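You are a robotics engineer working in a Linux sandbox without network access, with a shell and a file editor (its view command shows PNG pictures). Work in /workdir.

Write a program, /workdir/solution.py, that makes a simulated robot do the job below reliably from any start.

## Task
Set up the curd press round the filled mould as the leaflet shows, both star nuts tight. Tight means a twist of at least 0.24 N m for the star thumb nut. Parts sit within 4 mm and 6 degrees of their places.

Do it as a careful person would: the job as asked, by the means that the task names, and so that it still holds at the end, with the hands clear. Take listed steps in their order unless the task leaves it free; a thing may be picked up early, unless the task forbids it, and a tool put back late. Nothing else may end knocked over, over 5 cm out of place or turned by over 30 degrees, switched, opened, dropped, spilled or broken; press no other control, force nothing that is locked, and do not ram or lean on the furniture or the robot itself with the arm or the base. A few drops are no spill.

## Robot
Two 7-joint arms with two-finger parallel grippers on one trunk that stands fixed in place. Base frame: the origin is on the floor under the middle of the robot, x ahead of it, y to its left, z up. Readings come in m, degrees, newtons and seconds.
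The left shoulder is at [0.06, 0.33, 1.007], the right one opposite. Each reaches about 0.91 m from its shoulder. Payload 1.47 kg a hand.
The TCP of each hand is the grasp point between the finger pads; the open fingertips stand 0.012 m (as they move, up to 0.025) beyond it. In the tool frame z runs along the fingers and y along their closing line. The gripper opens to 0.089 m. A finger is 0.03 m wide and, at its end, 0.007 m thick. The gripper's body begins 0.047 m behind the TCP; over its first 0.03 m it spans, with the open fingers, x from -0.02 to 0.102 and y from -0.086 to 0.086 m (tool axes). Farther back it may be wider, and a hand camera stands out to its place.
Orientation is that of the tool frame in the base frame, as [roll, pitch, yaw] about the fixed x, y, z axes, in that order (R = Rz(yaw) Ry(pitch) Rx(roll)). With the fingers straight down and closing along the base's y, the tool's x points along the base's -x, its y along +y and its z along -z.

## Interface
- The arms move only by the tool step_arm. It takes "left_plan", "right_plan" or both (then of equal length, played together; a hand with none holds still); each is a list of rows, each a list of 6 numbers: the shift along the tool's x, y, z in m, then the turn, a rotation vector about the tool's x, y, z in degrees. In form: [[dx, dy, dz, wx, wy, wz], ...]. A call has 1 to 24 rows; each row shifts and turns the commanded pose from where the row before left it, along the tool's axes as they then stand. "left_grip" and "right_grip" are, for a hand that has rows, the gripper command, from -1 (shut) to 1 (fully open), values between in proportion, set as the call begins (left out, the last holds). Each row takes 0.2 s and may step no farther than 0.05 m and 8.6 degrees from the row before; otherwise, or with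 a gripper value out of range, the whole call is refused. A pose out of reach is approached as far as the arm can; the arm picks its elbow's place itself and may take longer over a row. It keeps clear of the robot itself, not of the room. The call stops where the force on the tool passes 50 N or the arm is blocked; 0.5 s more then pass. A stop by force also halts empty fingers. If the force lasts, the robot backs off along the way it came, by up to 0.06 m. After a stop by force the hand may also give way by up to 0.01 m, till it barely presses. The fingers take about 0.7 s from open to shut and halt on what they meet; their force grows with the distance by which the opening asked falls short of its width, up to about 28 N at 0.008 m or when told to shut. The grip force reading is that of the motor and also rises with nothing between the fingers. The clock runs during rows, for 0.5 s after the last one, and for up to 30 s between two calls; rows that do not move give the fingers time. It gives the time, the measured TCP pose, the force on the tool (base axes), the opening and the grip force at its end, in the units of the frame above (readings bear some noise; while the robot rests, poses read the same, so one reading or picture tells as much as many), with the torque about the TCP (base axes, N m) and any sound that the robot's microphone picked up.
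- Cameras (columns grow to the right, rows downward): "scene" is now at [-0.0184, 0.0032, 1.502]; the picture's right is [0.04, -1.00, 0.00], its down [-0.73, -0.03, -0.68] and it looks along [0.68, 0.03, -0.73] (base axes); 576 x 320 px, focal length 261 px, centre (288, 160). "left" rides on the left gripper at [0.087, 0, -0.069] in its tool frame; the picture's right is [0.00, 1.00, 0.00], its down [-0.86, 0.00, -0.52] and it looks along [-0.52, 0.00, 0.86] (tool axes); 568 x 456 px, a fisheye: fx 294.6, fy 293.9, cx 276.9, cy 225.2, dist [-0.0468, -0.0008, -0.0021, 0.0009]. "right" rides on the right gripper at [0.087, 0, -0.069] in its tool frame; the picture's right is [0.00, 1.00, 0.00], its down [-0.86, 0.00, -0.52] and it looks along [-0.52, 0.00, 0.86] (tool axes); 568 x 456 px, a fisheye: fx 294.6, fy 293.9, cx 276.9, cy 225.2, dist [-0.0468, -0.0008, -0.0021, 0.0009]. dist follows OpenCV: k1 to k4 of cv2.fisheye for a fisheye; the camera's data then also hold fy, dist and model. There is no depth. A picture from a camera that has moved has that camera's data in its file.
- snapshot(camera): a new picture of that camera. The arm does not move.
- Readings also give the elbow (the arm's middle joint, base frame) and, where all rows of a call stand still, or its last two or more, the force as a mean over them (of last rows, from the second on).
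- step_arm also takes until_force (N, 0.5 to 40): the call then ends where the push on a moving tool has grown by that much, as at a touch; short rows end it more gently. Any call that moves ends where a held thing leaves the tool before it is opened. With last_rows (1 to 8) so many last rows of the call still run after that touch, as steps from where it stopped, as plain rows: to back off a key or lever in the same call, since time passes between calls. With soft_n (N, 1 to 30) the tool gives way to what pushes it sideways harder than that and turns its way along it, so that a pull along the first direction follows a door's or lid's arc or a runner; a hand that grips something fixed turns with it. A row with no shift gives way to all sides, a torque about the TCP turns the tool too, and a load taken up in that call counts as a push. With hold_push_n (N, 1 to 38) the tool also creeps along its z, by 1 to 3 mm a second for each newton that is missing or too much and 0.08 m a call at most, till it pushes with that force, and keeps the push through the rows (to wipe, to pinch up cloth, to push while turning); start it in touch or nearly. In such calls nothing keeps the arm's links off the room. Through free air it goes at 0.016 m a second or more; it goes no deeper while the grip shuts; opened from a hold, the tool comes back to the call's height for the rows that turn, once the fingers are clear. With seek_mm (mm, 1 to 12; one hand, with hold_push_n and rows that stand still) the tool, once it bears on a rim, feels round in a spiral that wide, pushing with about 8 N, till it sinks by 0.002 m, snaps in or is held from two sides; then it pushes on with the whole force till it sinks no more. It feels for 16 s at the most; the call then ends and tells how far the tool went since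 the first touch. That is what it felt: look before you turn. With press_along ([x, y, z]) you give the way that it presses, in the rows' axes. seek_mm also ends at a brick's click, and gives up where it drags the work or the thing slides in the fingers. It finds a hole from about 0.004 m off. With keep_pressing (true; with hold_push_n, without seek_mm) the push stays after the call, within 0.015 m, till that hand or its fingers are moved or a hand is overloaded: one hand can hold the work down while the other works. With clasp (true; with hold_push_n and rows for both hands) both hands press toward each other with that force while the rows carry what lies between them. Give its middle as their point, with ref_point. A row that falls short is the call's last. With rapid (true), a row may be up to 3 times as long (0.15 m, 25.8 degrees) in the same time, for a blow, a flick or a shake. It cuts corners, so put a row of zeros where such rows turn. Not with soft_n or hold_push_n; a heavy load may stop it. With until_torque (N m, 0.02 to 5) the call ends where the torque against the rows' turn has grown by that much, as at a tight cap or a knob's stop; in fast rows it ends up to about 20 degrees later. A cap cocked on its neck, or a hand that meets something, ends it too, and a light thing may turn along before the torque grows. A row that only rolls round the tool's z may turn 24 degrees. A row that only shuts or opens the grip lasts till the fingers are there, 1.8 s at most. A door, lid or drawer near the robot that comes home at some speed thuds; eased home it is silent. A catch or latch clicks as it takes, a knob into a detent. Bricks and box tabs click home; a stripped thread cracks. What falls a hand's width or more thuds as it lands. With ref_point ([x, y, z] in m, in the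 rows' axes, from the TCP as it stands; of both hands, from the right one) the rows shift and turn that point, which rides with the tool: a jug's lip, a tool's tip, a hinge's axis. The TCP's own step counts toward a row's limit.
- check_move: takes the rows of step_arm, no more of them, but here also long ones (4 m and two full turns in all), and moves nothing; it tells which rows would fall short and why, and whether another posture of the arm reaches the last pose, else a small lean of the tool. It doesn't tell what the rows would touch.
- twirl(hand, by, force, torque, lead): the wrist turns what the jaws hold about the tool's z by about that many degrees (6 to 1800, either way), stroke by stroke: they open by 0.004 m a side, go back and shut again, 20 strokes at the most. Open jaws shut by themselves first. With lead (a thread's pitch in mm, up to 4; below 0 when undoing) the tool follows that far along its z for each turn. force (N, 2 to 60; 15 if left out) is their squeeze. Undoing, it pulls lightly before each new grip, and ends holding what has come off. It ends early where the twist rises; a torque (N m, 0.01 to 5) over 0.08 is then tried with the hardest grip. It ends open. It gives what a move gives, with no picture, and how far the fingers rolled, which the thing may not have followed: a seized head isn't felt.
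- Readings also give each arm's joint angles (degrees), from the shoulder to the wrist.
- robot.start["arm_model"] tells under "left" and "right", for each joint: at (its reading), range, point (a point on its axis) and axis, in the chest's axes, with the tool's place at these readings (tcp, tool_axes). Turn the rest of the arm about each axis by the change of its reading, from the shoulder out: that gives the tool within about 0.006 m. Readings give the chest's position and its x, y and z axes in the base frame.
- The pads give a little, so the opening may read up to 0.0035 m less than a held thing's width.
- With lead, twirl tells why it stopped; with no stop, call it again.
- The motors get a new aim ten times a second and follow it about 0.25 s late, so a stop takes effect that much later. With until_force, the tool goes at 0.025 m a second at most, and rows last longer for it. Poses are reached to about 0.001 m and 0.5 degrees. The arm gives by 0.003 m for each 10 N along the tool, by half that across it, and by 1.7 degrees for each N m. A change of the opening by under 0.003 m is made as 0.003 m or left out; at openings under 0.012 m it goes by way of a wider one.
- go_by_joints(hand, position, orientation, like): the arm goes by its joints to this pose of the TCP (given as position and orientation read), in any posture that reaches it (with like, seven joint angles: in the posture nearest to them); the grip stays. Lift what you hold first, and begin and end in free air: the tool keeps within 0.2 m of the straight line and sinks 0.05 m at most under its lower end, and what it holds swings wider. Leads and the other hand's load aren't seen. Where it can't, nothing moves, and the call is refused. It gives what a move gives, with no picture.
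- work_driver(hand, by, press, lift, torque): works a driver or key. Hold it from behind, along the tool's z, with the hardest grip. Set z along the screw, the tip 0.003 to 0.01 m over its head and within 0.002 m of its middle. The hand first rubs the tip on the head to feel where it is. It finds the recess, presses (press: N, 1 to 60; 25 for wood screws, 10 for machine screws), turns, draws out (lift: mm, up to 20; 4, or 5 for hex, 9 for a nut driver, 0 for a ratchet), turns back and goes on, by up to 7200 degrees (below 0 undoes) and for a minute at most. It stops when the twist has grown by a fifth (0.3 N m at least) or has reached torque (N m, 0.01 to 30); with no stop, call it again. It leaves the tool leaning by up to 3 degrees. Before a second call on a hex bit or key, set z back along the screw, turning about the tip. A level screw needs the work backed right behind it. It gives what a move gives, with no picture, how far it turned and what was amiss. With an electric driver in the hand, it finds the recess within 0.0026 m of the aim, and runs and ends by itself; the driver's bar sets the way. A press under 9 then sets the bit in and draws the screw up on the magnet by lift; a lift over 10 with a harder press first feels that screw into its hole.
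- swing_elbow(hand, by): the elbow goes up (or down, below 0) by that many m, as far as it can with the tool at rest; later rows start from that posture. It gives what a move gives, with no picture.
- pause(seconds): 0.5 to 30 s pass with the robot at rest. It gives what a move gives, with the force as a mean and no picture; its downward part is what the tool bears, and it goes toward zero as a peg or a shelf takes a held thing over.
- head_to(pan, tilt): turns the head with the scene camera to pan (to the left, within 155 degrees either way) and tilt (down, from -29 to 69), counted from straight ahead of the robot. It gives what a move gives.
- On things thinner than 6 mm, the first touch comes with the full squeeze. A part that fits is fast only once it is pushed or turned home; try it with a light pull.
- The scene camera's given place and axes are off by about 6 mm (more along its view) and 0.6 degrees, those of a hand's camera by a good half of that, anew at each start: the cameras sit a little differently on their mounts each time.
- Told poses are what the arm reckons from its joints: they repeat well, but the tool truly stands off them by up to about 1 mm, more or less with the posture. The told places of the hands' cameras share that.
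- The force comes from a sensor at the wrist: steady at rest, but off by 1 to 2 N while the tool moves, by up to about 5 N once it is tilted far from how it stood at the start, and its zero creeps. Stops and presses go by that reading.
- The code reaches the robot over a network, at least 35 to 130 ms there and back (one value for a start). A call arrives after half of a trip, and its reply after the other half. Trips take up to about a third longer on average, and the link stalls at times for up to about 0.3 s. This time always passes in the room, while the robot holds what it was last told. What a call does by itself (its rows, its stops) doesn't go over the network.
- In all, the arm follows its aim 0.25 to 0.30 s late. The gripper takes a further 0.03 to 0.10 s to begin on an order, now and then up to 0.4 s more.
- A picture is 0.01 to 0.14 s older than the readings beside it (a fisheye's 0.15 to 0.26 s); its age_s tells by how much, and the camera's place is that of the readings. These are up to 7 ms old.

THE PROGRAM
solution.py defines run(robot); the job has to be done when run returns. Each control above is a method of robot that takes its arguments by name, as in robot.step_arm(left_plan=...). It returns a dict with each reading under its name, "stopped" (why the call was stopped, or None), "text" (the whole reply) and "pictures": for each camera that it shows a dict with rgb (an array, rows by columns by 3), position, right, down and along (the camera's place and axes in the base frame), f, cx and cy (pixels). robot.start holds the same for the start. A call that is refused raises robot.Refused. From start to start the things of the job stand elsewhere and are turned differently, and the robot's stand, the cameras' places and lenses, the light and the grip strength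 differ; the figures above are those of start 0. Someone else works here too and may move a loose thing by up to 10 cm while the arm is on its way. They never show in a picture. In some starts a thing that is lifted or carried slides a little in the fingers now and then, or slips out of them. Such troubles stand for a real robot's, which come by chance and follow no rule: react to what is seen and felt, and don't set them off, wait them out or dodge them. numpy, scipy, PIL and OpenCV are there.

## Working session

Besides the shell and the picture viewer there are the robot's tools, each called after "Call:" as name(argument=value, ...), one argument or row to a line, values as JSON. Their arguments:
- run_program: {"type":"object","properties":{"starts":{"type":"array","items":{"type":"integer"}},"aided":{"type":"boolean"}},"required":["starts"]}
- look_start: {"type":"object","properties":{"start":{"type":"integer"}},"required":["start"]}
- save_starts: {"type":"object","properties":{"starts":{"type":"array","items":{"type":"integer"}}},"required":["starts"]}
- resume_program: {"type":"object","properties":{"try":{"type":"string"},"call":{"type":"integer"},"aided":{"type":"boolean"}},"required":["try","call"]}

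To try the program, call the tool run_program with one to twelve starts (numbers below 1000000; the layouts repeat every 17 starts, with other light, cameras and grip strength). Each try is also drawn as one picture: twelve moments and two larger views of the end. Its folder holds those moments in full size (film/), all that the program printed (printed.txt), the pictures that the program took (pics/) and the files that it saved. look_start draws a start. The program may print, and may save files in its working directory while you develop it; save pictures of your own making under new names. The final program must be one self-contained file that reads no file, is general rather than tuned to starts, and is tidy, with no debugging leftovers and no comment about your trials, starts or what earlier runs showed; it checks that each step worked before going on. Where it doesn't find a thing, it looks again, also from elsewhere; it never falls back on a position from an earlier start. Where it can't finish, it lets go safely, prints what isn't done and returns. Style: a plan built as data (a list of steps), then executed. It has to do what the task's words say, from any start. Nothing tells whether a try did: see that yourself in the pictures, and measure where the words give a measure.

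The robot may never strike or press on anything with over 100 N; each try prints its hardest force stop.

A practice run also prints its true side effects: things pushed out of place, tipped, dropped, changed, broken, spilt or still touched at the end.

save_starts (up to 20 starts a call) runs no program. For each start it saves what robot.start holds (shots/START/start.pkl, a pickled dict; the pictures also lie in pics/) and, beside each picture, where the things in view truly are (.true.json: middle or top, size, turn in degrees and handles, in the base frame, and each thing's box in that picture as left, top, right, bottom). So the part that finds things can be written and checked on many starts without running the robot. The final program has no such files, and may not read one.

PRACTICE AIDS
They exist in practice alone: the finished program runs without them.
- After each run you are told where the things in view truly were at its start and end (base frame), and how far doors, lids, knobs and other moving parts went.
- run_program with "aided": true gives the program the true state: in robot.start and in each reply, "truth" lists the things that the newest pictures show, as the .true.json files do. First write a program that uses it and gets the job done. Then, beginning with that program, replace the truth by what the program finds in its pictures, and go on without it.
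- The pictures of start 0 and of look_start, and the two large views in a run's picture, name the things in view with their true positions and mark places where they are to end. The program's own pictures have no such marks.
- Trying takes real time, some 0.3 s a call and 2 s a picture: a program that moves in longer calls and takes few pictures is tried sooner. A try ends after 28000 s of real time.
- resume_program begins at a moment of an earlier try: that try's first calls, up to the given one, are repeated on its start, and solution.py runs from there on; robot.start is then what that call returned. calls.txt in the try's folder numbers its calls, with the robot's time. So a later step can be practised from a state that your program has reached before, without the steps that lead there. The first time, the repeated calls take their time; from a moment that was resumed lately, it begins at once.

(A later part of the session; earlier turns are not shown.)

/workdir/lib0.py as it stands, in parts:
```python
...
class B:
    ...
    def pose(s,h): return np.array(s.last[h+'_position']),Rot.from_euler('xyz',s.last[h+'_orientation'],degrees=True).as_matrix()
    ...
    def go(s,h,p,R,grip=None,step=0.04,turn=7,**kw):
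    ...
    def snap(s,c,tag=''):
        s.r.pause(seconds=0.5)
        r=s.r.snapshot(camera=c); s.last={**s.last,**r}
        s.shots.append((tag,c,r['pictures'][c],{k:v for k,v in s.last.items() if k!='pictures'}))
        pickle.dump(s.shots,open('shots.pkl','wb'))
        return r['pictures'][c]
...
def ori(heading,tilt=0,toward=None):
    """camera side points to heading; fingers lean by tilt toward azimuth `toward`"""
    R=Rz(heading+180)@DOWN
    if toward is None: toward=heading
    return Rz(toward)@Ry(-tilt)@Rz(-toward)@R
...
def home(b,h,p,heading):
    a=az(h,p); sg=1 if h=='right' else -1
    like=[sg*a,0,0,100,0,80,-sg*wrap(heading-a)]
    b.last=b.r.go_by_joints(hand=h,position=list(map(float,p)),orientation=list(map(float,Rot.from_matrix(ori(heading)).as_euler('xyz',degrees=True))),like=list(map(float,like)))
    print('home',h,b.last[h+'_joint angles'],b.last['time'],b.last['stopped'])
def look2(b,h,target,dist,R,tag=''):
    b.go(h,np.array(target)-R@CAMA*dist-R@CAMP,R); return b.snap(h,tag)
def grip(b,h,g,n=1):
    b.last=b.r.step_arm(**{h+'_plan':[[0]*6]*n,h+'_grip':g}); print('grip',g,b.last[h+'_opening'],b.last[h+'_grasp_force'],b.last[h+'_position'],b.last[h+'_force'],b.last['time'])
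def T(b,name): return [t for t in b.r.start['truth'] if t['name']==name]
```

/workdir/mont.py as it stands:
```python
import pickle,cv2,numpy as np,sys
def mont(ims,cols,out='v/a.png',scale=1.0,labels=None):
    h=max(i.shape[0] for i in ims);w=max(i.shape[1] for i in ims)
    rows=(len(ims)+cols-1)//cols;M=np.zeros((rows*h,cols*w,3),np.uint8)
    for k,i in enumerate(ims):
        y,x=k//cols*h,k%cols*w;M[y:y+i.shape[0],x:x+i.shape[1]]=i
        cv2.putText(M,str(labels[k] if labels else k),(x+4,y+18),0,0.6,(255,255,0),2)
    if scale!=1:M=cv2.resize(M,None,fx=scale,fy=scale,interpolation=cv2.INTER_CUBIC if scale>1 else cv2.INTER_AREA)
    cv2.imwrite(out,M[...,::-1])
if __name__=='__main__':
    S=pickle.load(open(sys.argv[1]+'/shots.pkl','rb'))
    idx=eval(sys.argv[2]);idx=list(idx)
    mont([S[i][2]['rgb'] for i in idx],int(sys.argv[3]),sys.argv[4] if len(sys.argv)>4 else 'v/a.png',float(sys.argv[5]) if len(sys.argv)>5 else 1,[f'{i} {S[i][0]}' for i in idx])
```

View /workdir/v/a.png

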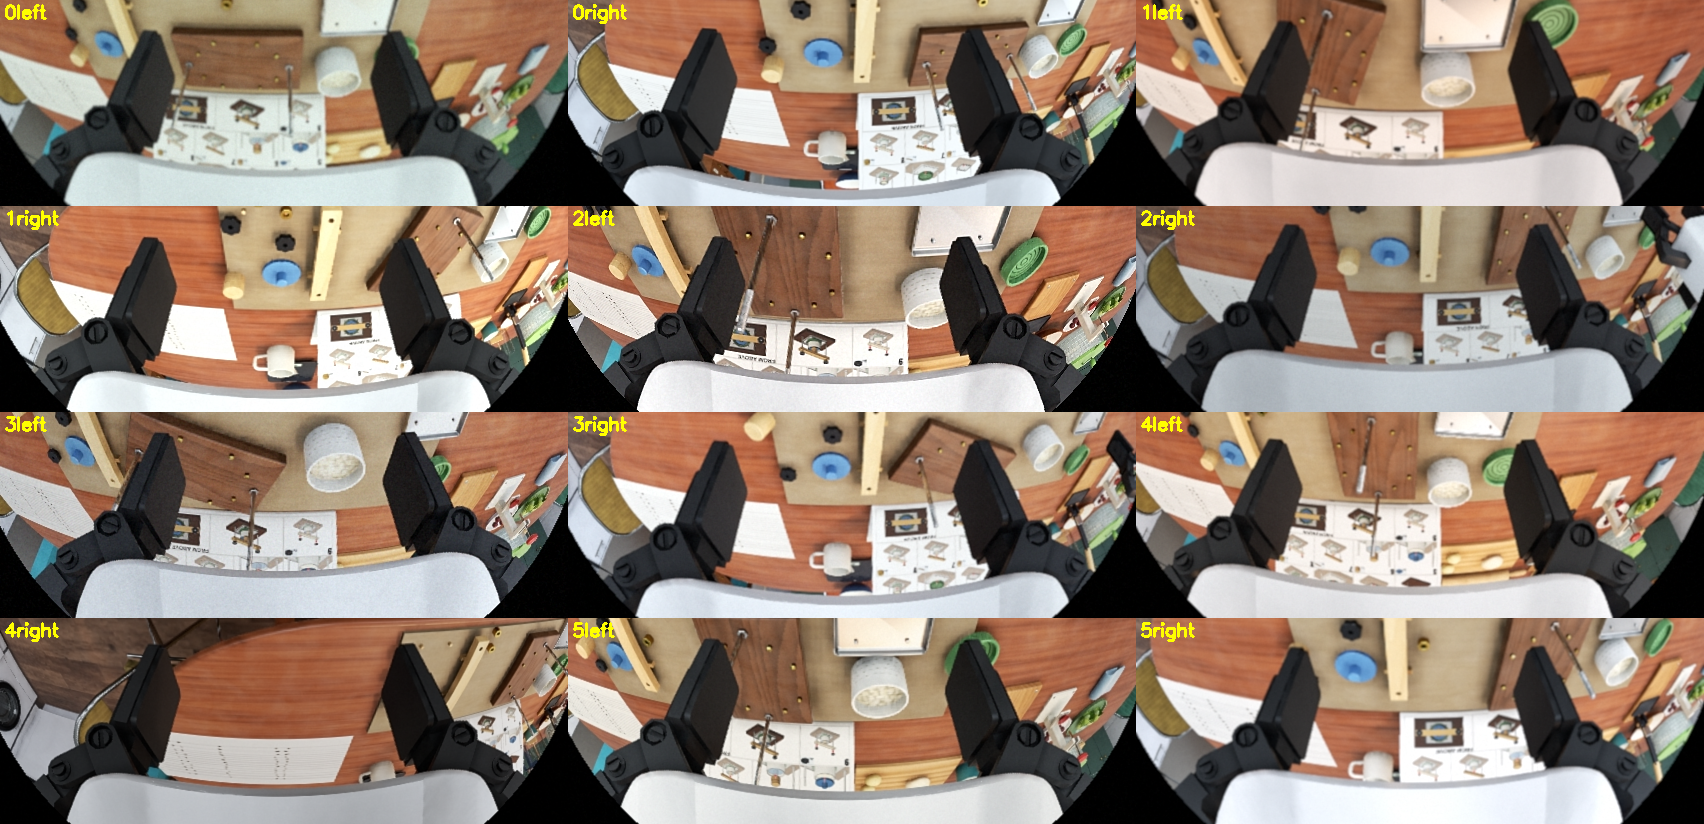

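```bash
cd /workdir; cat >> lib0.py <<'E'
def G(w): return float(np.clip(w/0.089*2-1,-1,1))
def touch(b,h,d,f=3,step=0.003):
    p,R=b.pose(h); n=int(np.ceil(d/step)); v=R.T@[0,0,-d/n]
    b.last=b.r.step_arm(**{h+'_plan':[[*map(float,v),0,0,0]]*n},until_force=f)
    print('touch',b.last[h+'_position'],b.last[h+'_force'],b.last[h+'_opening'],b.last['stopped'],b.last['time'])
    return np.array(b.last[h+'_position'])
E
cat lib0.py > solution.py; cat >> solution.py <<'E'
def show(b,h,p,hd,w,tag,dist,z,hd2=0):
    o='left' if h=='right' else 'right'; sg=1 if h=='left' else -1
    R=ori(hd)
    b.go(h,[p[0],p[1],1.0],R,grip=G(w)); b.go(h,[p[0],p[1],z+0.05],R); b.snap(h,tag+' pre')
    b.go(h,[p[0],p[1],z],R,step=0.01); b.snap(h,tag+' at'); grip(b,h,-1); b.snap(h,tag+' held')
    b.go(h,[p[0],p[1],z+0.03],R,step=0.01); b.last=b.r.pause(seconds=1); print('weight',tag,b.last[h+'_force'],b.last[h+'_wrist_torque'])
    b.go(h,[p[0],p[1],1.05],R)
    c=np.array([0.5,sg*0.1,1.1]); b.go(h,c,ori(hd2)); b.snap(h,tag+' up')
    t=c-[0,0,0.025]
    for tilt in (59,89):
        Ro=ori(-sg*90,tilt,sg*90)
        if tilt==59: look2(b,o,t,dist+0.1,Ro,tag+' far')
        look2(b,o,t,dist,Ro,tag+' side')
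    b.go(o,[0.45,-sg*0.35,1.15],ori(-sg*90,40,sg*90))
    b.go(h,[p[0],p[1],1.05],R); b.go(h,[p[0],p[1],z+0.02],R); touch(b,h,0.03); grip(b,h,G(w)); b.go(h,[p[0],p[1],1.05],R)
def run(robot):
    b=B(robot)
    home(b,'left',[0.45,0.35,1.1],0)
    home(b,'right',[0.45,-0.35,1.1],0)
    b.go('right',[0.57,-0.33,0.85],ori(90)); b.snap('right','cal')
    for w in (0.089,0.07,0.05,0.03,0.015,0.0):
        b.go('right',[0.565,-0.08,0.9],ori(180-20),grip=G(w)) if w==0.089 else None
        b.go('right',[0.57,-0.06,0.80],ori(160),grip=G(w)); b.last=b.r.pause(seconds=1); b.snap('right','w%g'%w); touch(b,'right',0.04,2)
    b.go('right',[0.57,-0.06,1.05],ori(160)); b.go('right',[0.45,-0.35,1.1],ori(0))
    for hd,p in [(0,[0.6,0.25,0.92]),(0,[0.68,0.3,0.9]),(90,[0.68,0.28,0.9]),(90,[0.6,0.2,0.88]),(-90,[0.62,0.3,0.9]),(-90,[0.7,0.35,0.9]),(-140,[0.68,0.3,0.9])]:
        b.go('left',p,ori(hd)); b.snap('left','parts')
    b.go('left',[0.6,0.3,1.05],ori(0))
    P=lambda n,i=0:np.array(T(b,n)[i]['centre'])
    show(b,'left',P('whey tray')+[-0.059,0,0],90,0.02,'tray',0.25,0.79,hd2=0)
    show(b,'left',P('cheese mould')+[0,0.041,0],0,0.02,'mould',0.24,0.838,hd2=0)
    show(b,'left',P('draining stand')+[0,-0.047,0],0,0.025,'stand',0.22,0.805,hd2=0)
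    b.go('left',[0.45,0.35,1.1],ori(0))
    show(b,'right',P('follower disc'),0,0.04,'follower',0.18,0.80)
    show(b,'right',P('pressure block'),0,0.06,'block',0.17,0.80)
    show(b,'right',P('star thumb nut'),90,0.05,'nut',0.16,0.79)
    show(b,'right',P('brass collar',0) if P('brass collar',0)[0]>0.6 else P('brass collar',1),90,0.035,'collar',0.16,0.789)
    show(b,'right',P('cross bar'),0,0.05,'bar',0.2,0.798)
E
```

```text
(no output)
```

Call:
run_program(
  starts=[15],
  aided=true,
)

```text
start 15: the program ran to its end; ended at 391 s after 310 calls; force stops 0; side effects: none; picture: runs/005_start15/film.png
truly, at the start (base frame, m): press base middle [0.685, -0.006, 0.854], turned 94.0 degrees; whey tray middle [0.605, 0.225, 0.769], turned -90.0 degrees; draining stand middle [0.668, 0.382, 0.771], turned 97.0 degrees; cheese mould middle [0.716, 0.212, 0.793], turned -68.0 degrees; follower disc middle [0.72, -0.305, 0.778], turned -90.0 degrees; pressure block middle [0.753, -0.394, 0.782], turned 23.0 degrees; cross bar middle [0.665, -0.228, 0.782], turned 0.0 degrees; brass collar middle [0.544, -0.409, 0.768], turned 59.0 degrees; brass collar middle [0.615, -0.186, 0.768], turned 150.0 degrees; star thumb nut middle [0.625, -0.335, 0.77], turned -180.0 degrees; star thumb nut middle [0.642, -0.4, 0.77], turned -13.0 degrees; dairy board middle [0.7, -0.02, 0.761], turned -90.0 degrees
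truly, at the end (base frame, m): press base middle [0.685, -0.006, 0.854], turned 94.0 degrees; whey tray middle [0.605, 0.226, 0.769], turned -90.0 degrees; draining stand middle [0.668, 0.382, 0.771], turned 97.0 degrees; cheese mould middle [0.716, 0.215, 0.793], turned -69.0 degrees; follower disc middle [0.723, -0.306, 0.778], turned -90.0 degrees; pressure block middle [0.754, -0.394, 0.782], turned 27.0 degrees; cross bar middle [0.666, -0.228, 0.782], turned 0.0 degrees; brass collar middle [0.544, -0.409, 0.768], turned 59.0 degrees; brass collar middle [0.615, -0.185, 0.768], turned 149.0 degrees; star thumb nut middle [0.625, -0.335, 0.77], turned -180.0 degrees; star thumb nut middle [0.642, -0.4, 0.77], turned -13.0 degrees; dairy board middle [0.7, -0.02, 0.761], turned -90.0 degrees
truly, parts that move: nutcracker lever turns from -95 (shut) to 0 (open) degrees: -95 at the start, -95 to -95 on the way, -95 at the end
-1.2] deg [0.1 0.2 0.3] F [0.0, -0.2, -0.3] J [1.2, 20.4, 17.3, 78.0, -5.8, 82.6, -72.0] t 356.1 []
go right [ 0.665 -0.228  1.   ] err mm [ 0.4 -0.6  1.8] deg [-0.  -0.3 -0.2] F [0.1, 0.0, 0.1] J [7.4, 28.5, 3.0, 72.9, -1.5, 78.4, 10.5] t 359.4 []
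go right [ 0.665 -0.228  0.848] err mm [ 0.2 -0.8  0.7] deg [-0.  -0.2 -0.1] F [0.2, -0.1, 0.1] J [7.3, 34.3, 2.7, 89.2, -1.9, 56.4, 10.8] t 360.8 []
go right [ 0.665 -0.228  0.798] err mm [-0.9 -0.3 -1. ] deg [-0.1  0.4 -0.1] F [0.4, -0.3, 0.1] J [7.5, 38.8, 2.6, 90.6, -2.1, 51.0, 10.9] t 363.9 []
grip -1 0.0319 24.7 [0.6641, -0.2281, 0.7978] [0.1, -0.1, 0.1] 366.2
go right [ 0.665 -0.228  0.828] err mm [ 0.3 -0.2 -0.1] deg [-0.   0.  -0.1] F [-0.3, 0.0, -1.0] J [7.4, 36.1, 2.7, 89.8, -2.0, 54.1, 10.8] t 368.8 []
weight bar [-0.1, 0.3, -1.1] [-0.04, -0.02, 0.01]
go right [ 0.665 -0.228  1.05 ] err mm [-1.6  0.3  0.2] deg [-0.   0.1  0.5] F [0.4, -0.1, -1.3] J [7.7, 29.6, 3.0, 63.1, -1.5, 87.4, 9.9] t 372.2 []
go right [ 0.5 -0.1  1.1] err mm [ 0.4  0.  -0.8] deg [-0.1 -0.3 -0. ] F [0.0, -0.2, -0.7] J [18.6, 3.9, 9.6, 90.7, -0.9, 85.2, 28.1] t 374.0 []
go left [0.5    0.0961 1.1135] err mm [120.7  84.2 -38.8] deg [ 20.3 -21.2 -45.9] F [-0.9, 0.0, 1.0] J [3.8, 66.0, 51.4, -3.1, -15.2, 128.9, 59.3] t 376.1 []
go left [ 0.5    -0.004   1.1137] err mm [120.1 182.5 -38.3] deg [ 19.6 -20.8 -45.2] F [-0.6, -0.1, 1.1] J [3.9, 66.2, 51.9, -3.4, -14.8, 129.0, 60.3] t 378.1 []
go left [0.5    0.0025 1.0605] err mm [119.4 173.2  15.3] deg [ 47.2 -32.2 -38.8] F [-0.3, 0.0, 1.3] J [4.1, 66.5, 52.2, -3.8, -14.4, 128.9, 61.1] t 380.1 []
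go left [0.45 0.35 1.15] err mm [ 168.7 -172.1  -73.1] deg [  1.3 -12.8 -47.2] F [-0.6, -0.1, 1.0] J [4.0, 66.5, 52.1, -4.1, -14.4, 129.3, 61.0] t 382.2 []
go right [ 0.665 -0.228  1.05 ] err mm [-0.4 -0.9  0.1] deg [-0.2  0.1 -0.2] F [0.3, -0.3, -1.0] J [7.8, 30.0, 2.8, 62.6, -1.5, 87.5, 10.5] t 384.1 []
go right [ 0.665 -0.228  0.818] err mm [0.6 0.6 0.4] deg [-0.1  0.  -0.2] F [-0.1, 0.1, -0.8] J [7.7, 37.0, 2.4, 90.0, -2.0, 53.0, 11.1] t 386.0 []
touch [0.6644, -0.2275, 0.8001] [0.5, 0.1, 0.0] 0.0319 stopped in row 8 (right hand): the force on the tool changed by as much as was asked; the commanded pose now lies on the row's line, as far along as the tool got 388.2
grip 0.12359550561797761 0.0504 0.1 [0.6655, -0.2275, 0.8] [0.0, 0.1, 0.3] 389.2
go right [ 0.665 -0.228  1.05 ] err mm [-1.5 -0.9 -0.1] deg [ 0.  -0.1  0.3] F [0.2, 0.2, -0.4] J [7.8, 29.4, 2.8, 63.5, -1.4, 87.0, 9.9] t 391.3 []
```

```bash
cd /workdir; grep -E "^(touch|grip|weight|STOP)" runs/005_start15/printed.txt | cut -c1-100; awk '/^go/{ if (match($0,/err mm \[[^]]*\]/)) {s=substr($0,RSTART+8,RLENGTH-9); n=split(s,a," "); m=0; for(i=1;i<=n;i++){v=a[i]<0?-a[i]:a[i]; if(v>m)m=v}; if(m>4) print NR": "substr($0,1,190)} }' runs/005_start15/printed.txt | head -8; python3 -c "
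import pickle
S=pickle.load(open('runs/005_start15/shots.pkl','rb'));print([(i,s[0]) for i,s in enumerate(S)])"
```

```text
touch [0.5698, -0.0607, 0.7733] [0.0, -0.4, 1.0] 0.0889 stopped in row 11 (right hand): the force on
touch [0.5701, -0.0598, 0.78] [0.1, 0.3, 0.7] 0.07 stopped in row 9 (right hand): the force on the t
touch [0.5702, -0.0599, 0.7841] [0.4, 0.1, 0.6] 0.0499 stopped in row 8 (right hand): the force on t
touch [0.5697, -0.0603, 0.786] [0.4, 0.0, 0.6] 0.0299 stopped in row 7 (right hand): the force on th
touch [0.5706, -0.0604, 0.7864] [0.2, 0.0, 0.8] 0.0152 stopped in row 7 (right hand): the force on t
touch [0.5698, -0.0594, 0.7857] [-0.1, -0.4, 0.7] 0.0 stopped in row 7 (right hand): the force on th
grip -1 0.0029 22.1 [0.5457, 0.2249, 0.7903] [-0.1, 0.1, 0.1] 100.7
weight tray [-0.4, 0.4, -1.7] [-0.07, 0.02, -0.01]
touch [0.5463, 0.2245, 0.7903] [-0.3, -0.1, -0.1] 0.0029 stopped in row 9 (left hand): the force on 
grip -0.550561797752809 0.02 0.2 [0.5463, 0.2245, 0.7903] [-0.4, 0.3, -0.1] 132.5
grip -1 0.0055 24.4 [0.7157, 0.2525, 0.8395] [-0.4, -0.4, -0.2] 144.3
weight mould [-0.2, 0.4, -3.1] [0.06, -0.03, 0.0]
touch [0.7158, 0.2531, 0.8432] [-0.5, 0.5, -2.6] 0.0053 stopped in row 7 (left hand): the force on t
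grip -0.550561797752809 0.02 0.0 [0.716, 0.253, 0.8435] [-0.5, 0.3, -0.3] 173.9
grip -1 0.0 20.0 [0.703, 0.2813, 1.0289] [-0.6, 0.6, -0.2] 182.7
weight stand [-0.4, 0.6, 0.0] [-0.09, -0.07, -0.01]
touch [0.701, 0.2889, 1.0223] [-0.4, 0.5, -0.2] 0.0 None 204.8
grip -0.4382022471910112 0.0249 0.1 [0.701, 0.2889, 1.0223] [-0.5, 0.5, -0.1] 205.9
grip -1 0.022 24.8 [0.7193, -0.3048, 0.8002] [-0.1, 0.1, 0.2] 217.9
weight follower [0.0, 0.0, -0.7] [0.0, -0.01, 0.0]
touch [0.7223, -0.306, 0.9845] [0.1, 0.1, -0.3] 0.022 None 241.9
grip -0.10112359550561789 0.0396 0.1 [0.7223, -0.306, 0.9844] [0.0, 0.3, 0.2] 242.9
grip -1 0.0416 24.8 [0.7529, -0.3944, 0.8004] [-0.2, -0.2, 0.3] 252.6
weight block [-0.1, 0.1, -0.5] [-0.01, -0.04, 0.01]
touch [0.7544, -0.3938, 0.8004] [0.3, 0.0, 0.4] 0.0416 stopped in row 10 (right hand): the force on 
grip 0.348314606741573 0.0596 0.1 [0.7529, -0.394, 0.7992] [0.0, 0.2, 0.2] 279.4
grip -1 0.0356 24.4 [0.6254, -0.3346, 0.79] [-0.7, 0.2, 2.5] 291.2
weight nut [-0.1, 0.2, -0.5] [-0.03, -0.03, 0.0]
touch [0.6256, -0.3342, 0.7903] [0.2, -0.3, -0.1] 0.0356 stopped in row 9 (right hand): the force on
grip 0.12359550561797761 0.0499 0.1 [0.6256, -0.3342, 0.7903] [-0.1, -0.1, -0.1] 317.5
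grip -1 0.0196 25.1 [0.6144, -0.1866, 0.7879] [-0.1, 0.1, 0.0] 328.0
weight collar [0.0, 0.2, -0.7] [-0.03, -0.02, 0.01]
touch [0.6149, -0.1859, 0.7879] [0.0, 0.2, 0.1] 0.0196 stopped in row 9 (right hand): the force on t
grip -0.21348314606741559 0.0348 0.0 [0.6149, -0.1859, 0.7879] [0.0, -0.1, 0.2] 354.1
grip -1 0.0319 24.7 [0.6641, -0.2281, 0.7978] [0.1, -0.1, 0.1] 366.2
weight bar [-0.1, 0.3, -1.1] [-0.04, -0.02, 0.01]
touch [0.6644, -0.2275, 0.8001] [0.5, 0.1, 0.0] 0.0319 stopped in row 8 (right hand): the force on t
grip 0.12359550561797761 0.0504 0.1 [0.6655, -0.2275, 0.8] [0.0, 0.1, 0.3] 389.2
61: go left [0.668 0.335 1.   ] err mm [ 33.7 -54.7  34.6] deg [0.2 0.1 0.2] F [-0.7, 0.5, -0.2] J [6.9, 68.1, 28.7, -4.1, -29.8, 115.5, 4.8] t 177.7 []
62: go left [0.668 0.335 0.855] err mm [ 33.8 -53.7 177.5] deg [0.2 0.6 0.1] F [-0.4, 0.3, -0.1] J [6.4, 67.8, 28.9, -3.0, -29.6, 115.4, 4.9] t 178.5 []
63: go left [0.668 0.335 0.805] err mm [ 35.  -53.7 223.7] deg [0.2 0.6 0.1] F [-0.5, 0.3, -0.2] J [6.6, 68.4, 28.8, -3.5, -29.7, 115.3, 4.8] t 180.5 []
65: go left [0.668 0.335 0.835] err mm [ 34.8 -52.2 190.7] deg [0.2 0.6 0.2] F [-0.3, 0.7, -0.3] J [6.8, 69.2, 28.6, -4.7, -29.8, 115.5, 4.4] t 184.7 []
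67: go left [0.668 0.335 1.05 ] err mm [ 33.4 -48.1 -22.1] deg [0.1 1.2 0.1] F [-0.6, 0.4, 0.1] J [6.0, 68.3, 28.8, -3.3, -29.5, 115.7, 4.4] t 187.1 []
68: go left [0.5 0.1 1.1] err mm [199.5 184.  -69.8] deg [0.2 1.1 0.2] F [-0.6, 0.4, 0.0] J [6.4, 68.3, 28.7, -3.7, -29.6, 116.1, 4.5] t 187.9 []
73: go left [0.668 0.335 1.05 ] err mm [ 30.4 -47.1 -17.9] deg [0.1 1.1 0.2] F [-0.5, 0.5, -0.4] J [6.2, 68.3, 28.6, -4.1, -29.5, 116.5, 4.1] t 202.6 []
74: go left [0.668 0.335 0.825] err mm [ 30.6 -46.2 205.6] deg [0.1 1.6 0.2] F [-0.3, 0.6, 0.0] J [5.7, 67.9, 28.8, -3.1, -29.4, 116.4, 4.2] t 203.4 []
[(0, 'cal'), (1, 'w0.089'), (2, 'w0.07'), (3, 'w0.05'), (4, 'w0.03'), (5, 'w0.015'), (6, 'w0'), (7, 'parts'), (8, 'parts'), (9, 'parts'), (10, 'parts'), (11, 'parts'), (12, 'parts'), (13, 'parts'), (14, 'tray pre'), (15, 'tray at'), (16, 'tray held'), (17, 'tray up'), (18, 'tray far'), (19, 'tray side'), (20, 'tray side'), (21, 'mould pre'), (22, 'mould at'), (23, 'mould held'), (24, 'mould up'), (25, 'mould far'), (26, 'mould side'), (27, 'mould side'), (28, 'stand pre'), (29, 'stand at'), (30, 'stand held'), (31, 'stand up'), (32, 'stand far'), (33, 'stand side'), (34, 'stand side'), (35, 'follower pre'), (36, 'follower at'), (37, 'follower held'), (38, 'follower up'), (39, 'follower far'), (40, 'follower side'), (41, 'follower side'), (42, 'block pre'), (43, 'block at'), (44, 'block held'), (45, 'block up'), (46, 'block far'), (47, 'block side'), (48, 'block side'), (49, 'nut pre'), (50, 'nut at'), (51, 'nut held'), (52, 'nut up'), (53, 'nut far'), (54, 'nut side'), (55, 'nut side'), (56, 'collar pre'), (57, 'collar at'), (58, 'collar held'), (59, 'collar up'), (60, 'collar far'), (61, 'collar side'), (62, 'collar side'), (63, 'bar pre'), (64, 'bar at'), (65, 'bar held'), (66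, 'bar up'), (67, 'bar far'), (68, 'bar side'), (69, 'bar side')]
```

```bash
cd /workdir; python3 mont.py runs/005_start15 "[7,8,9,15,16,19,20,22,23]" 3 v/a.png; python3 mont.py runs/005_start15 "[26,27,37,44,51,58,65,47,1]" 3 v/b.png
```

```text
(no output)
```

View /workdir/v/a.png

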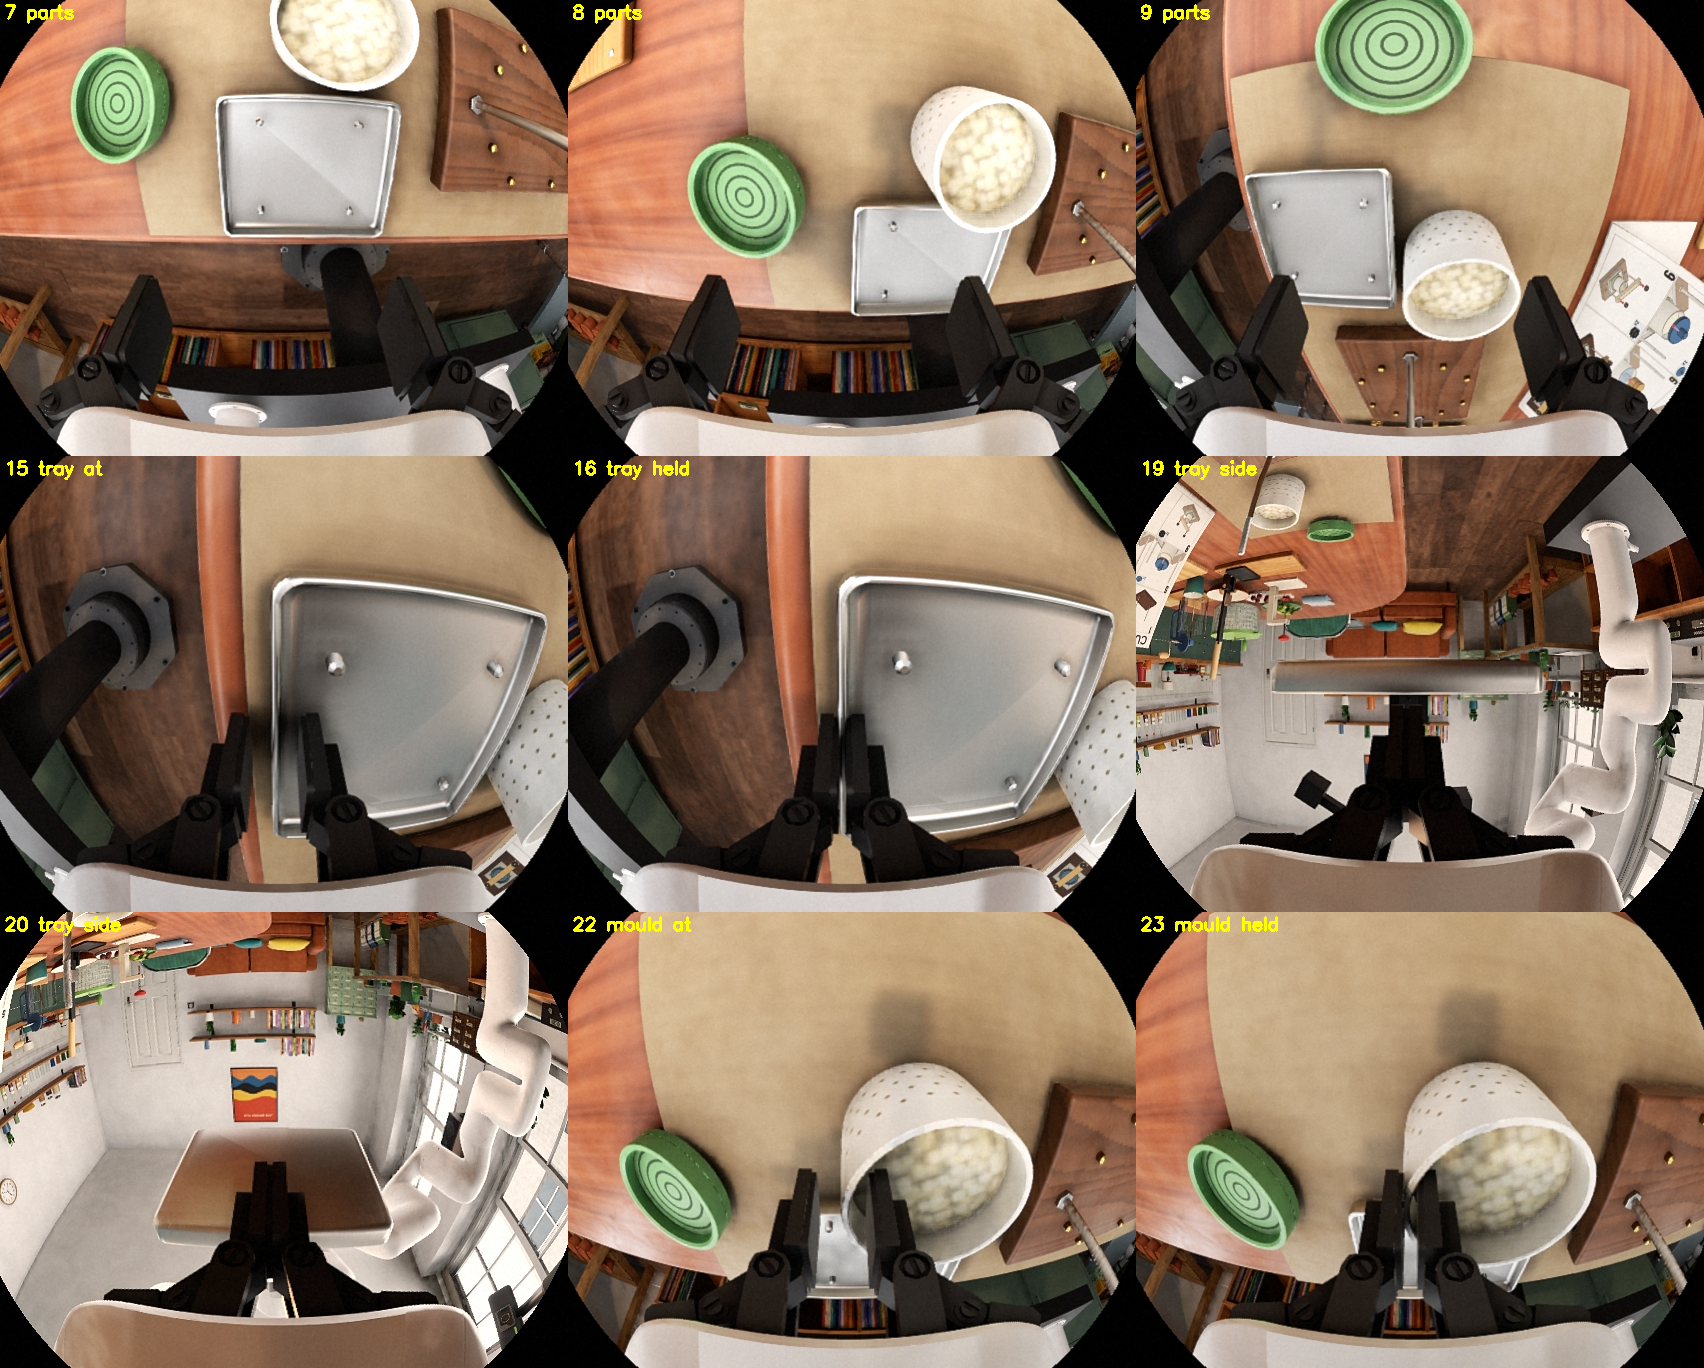

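View /workdir/v/b.png

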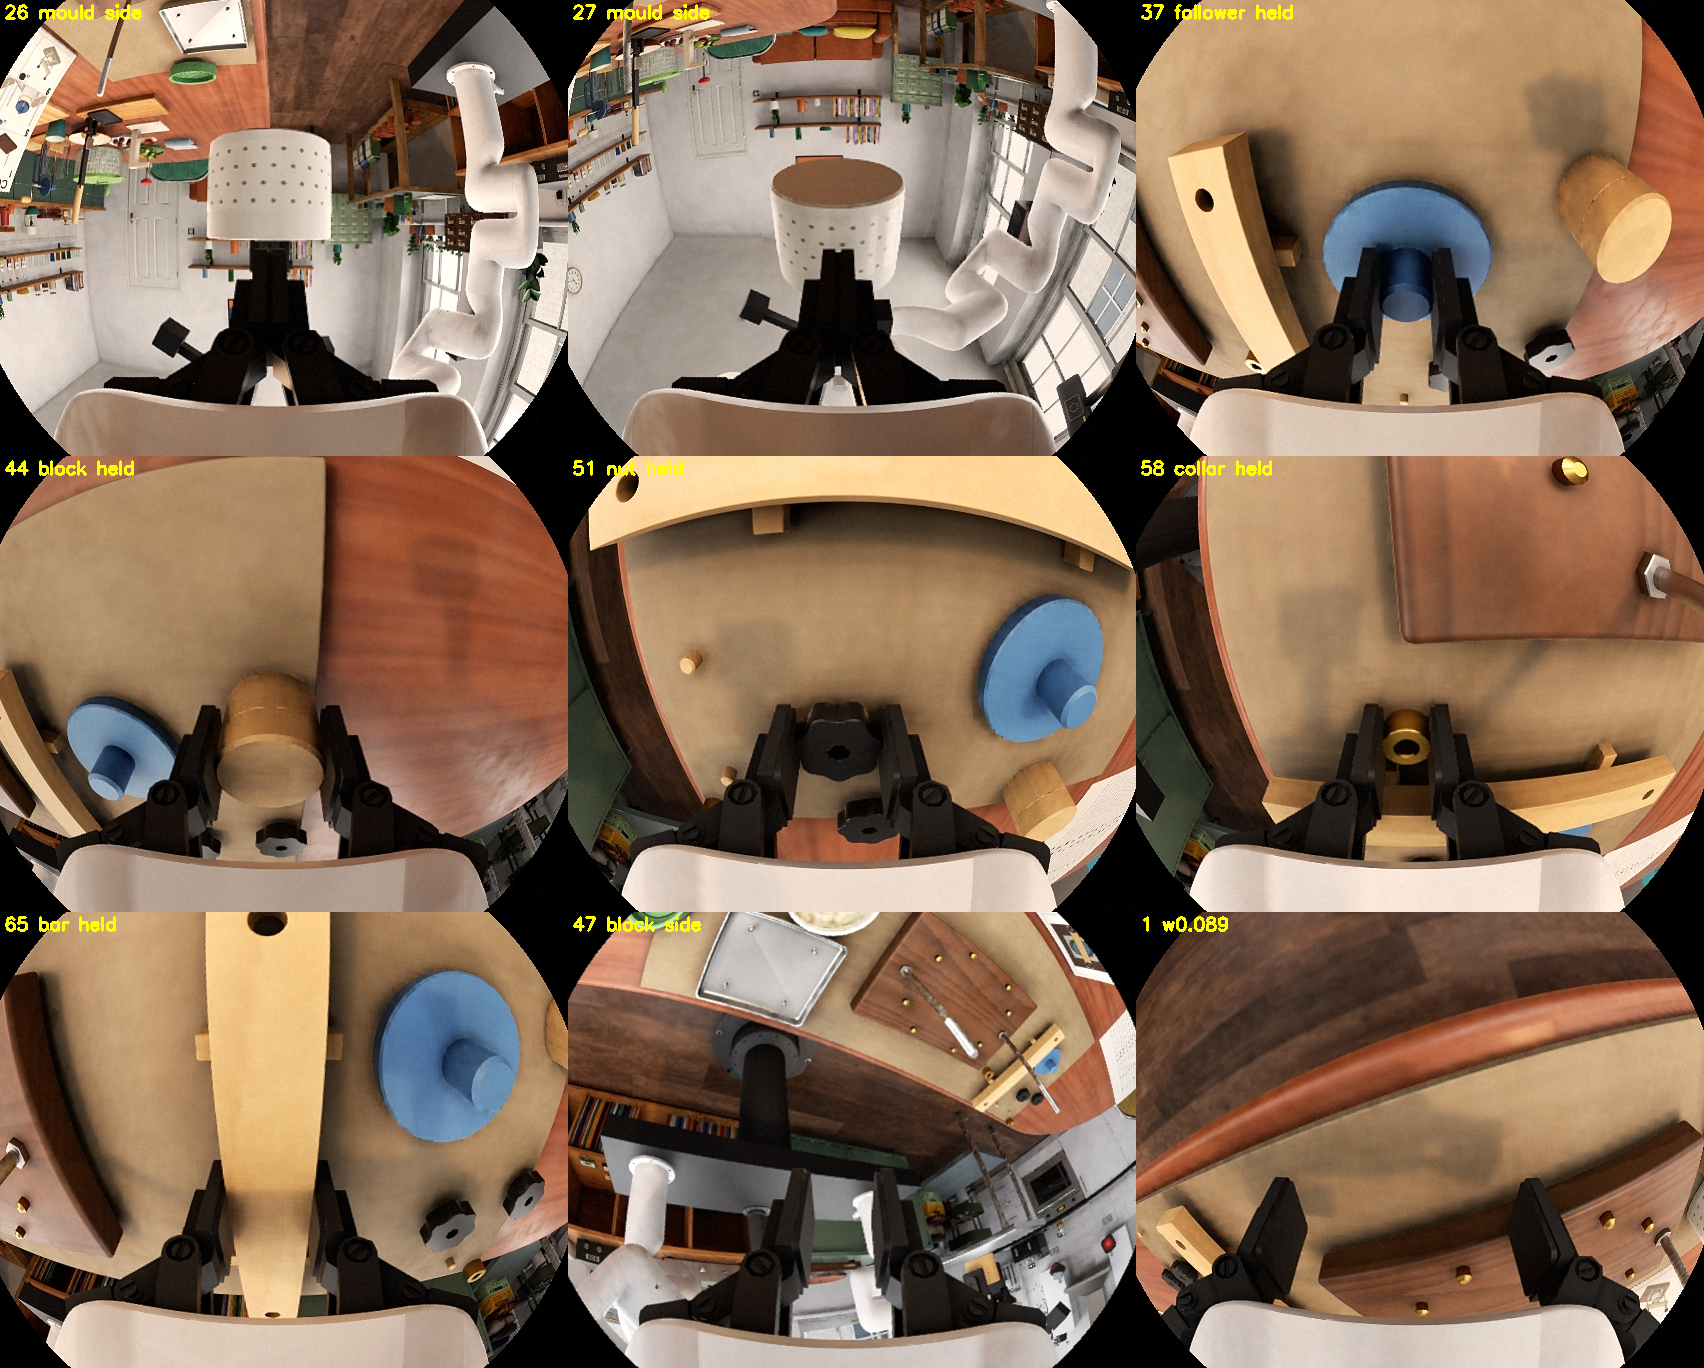

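```bash
cd /workdir; cat lib0.py > solution.py; cat >> solution.py <<'E'
def show(b,h,p,hd,w,tag,dist,z,hd2=0):
    o='left' if h=='right' else 'right'; sg=1 if h=='left' else -1
    R=ori(hd)
    b.go(h,[p[0]-0.03,p[1],0.9],R,grip=G(w)); b.go(h,[p[0],p[1],z+0.04],R); b.snap(h,tag+' pre')
    b.go(h,[p[0],p[1],z],R,step=0.01); grip(b,h,-1); b.snap(h,tag+' held')
    b.go(h,[p[0],p[1],z+0.05],R,step=0.01)
    b.go(h,[0.5,sg*0.35,0.95],R)
    c=np.array([0.45,sg*0.1,1.1]); b.go(h,c+[0,sg*0.2,0],ori(hd2)); b.go(h,c,ori(hd2))
    t=c-[0,0,0.025]
    for tilt in (59,95):
        Ro=ori(-sg*90,tilt,sg*90)
        look2(b,o,t,dist,Ro,tag+' side')
    b.go(o,[0.45,-sg*0.3,1.1],ori(-sg*90,40,sg*90))
    b.go(h,[0.5,sg*0.35,1.05],R)
    b.go(h,[p[0],p[1],z+0.05],R); b.go(h,[p[0],p[1],z+0.02],R); touch(b,h,0.03); grip(b,h,G(w)); b.go(h,[p[0]-0.0,p[1],0.86],R)
def run(robot):
    b=B(robot)
    home(b,'left',[0.45,0.35,1.1],0)
    home(b,'right',[0.45,-0.35,1.1],0)
    P=lambda n,i=0:np.array(T(b,n)[i]['centre'])
    odd=[t for t in robot.start['truth'] if t['tilt']>5 and t['centre'][1]<0]
    if odd:
        for t in odd:
            p=np.array(t['centre'])
            for hd in (0,110,-110):
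                R=ori(hd); b.go('right',[0.55,-0.45,0.92],R); look2(b,'right',p,0.17,R,t['name'])
        return
    show(b,'left',P('draining stand')+[0,-0.047,0],0,0.025,'stand',0.22,0.805,hd2=0)
    b.go('left',[0.45,0.35,1.1],ori(0))
    grip(b,'left',1)
    show(b,'right',P('follower disc'),0,0.04,'follower',0.16,0.80)
    show(b,'right',P('pressure block'),0,0.06,'block',0.15,0.80)
    show(b,'right',P('star thumb nut'),90,0.05,'nut',0.14,0.797,90)
    show(b,'right',P('brass collar',0) if P('brass collar',0)[0]>0.6 else P('brass collar',1),90,0.035,'collar',0.14,0.793,90)
    show(b,'right',P('cross bar'),0,0.05,'bar',0.2,0.798)
E
```

```text
(no output)
```

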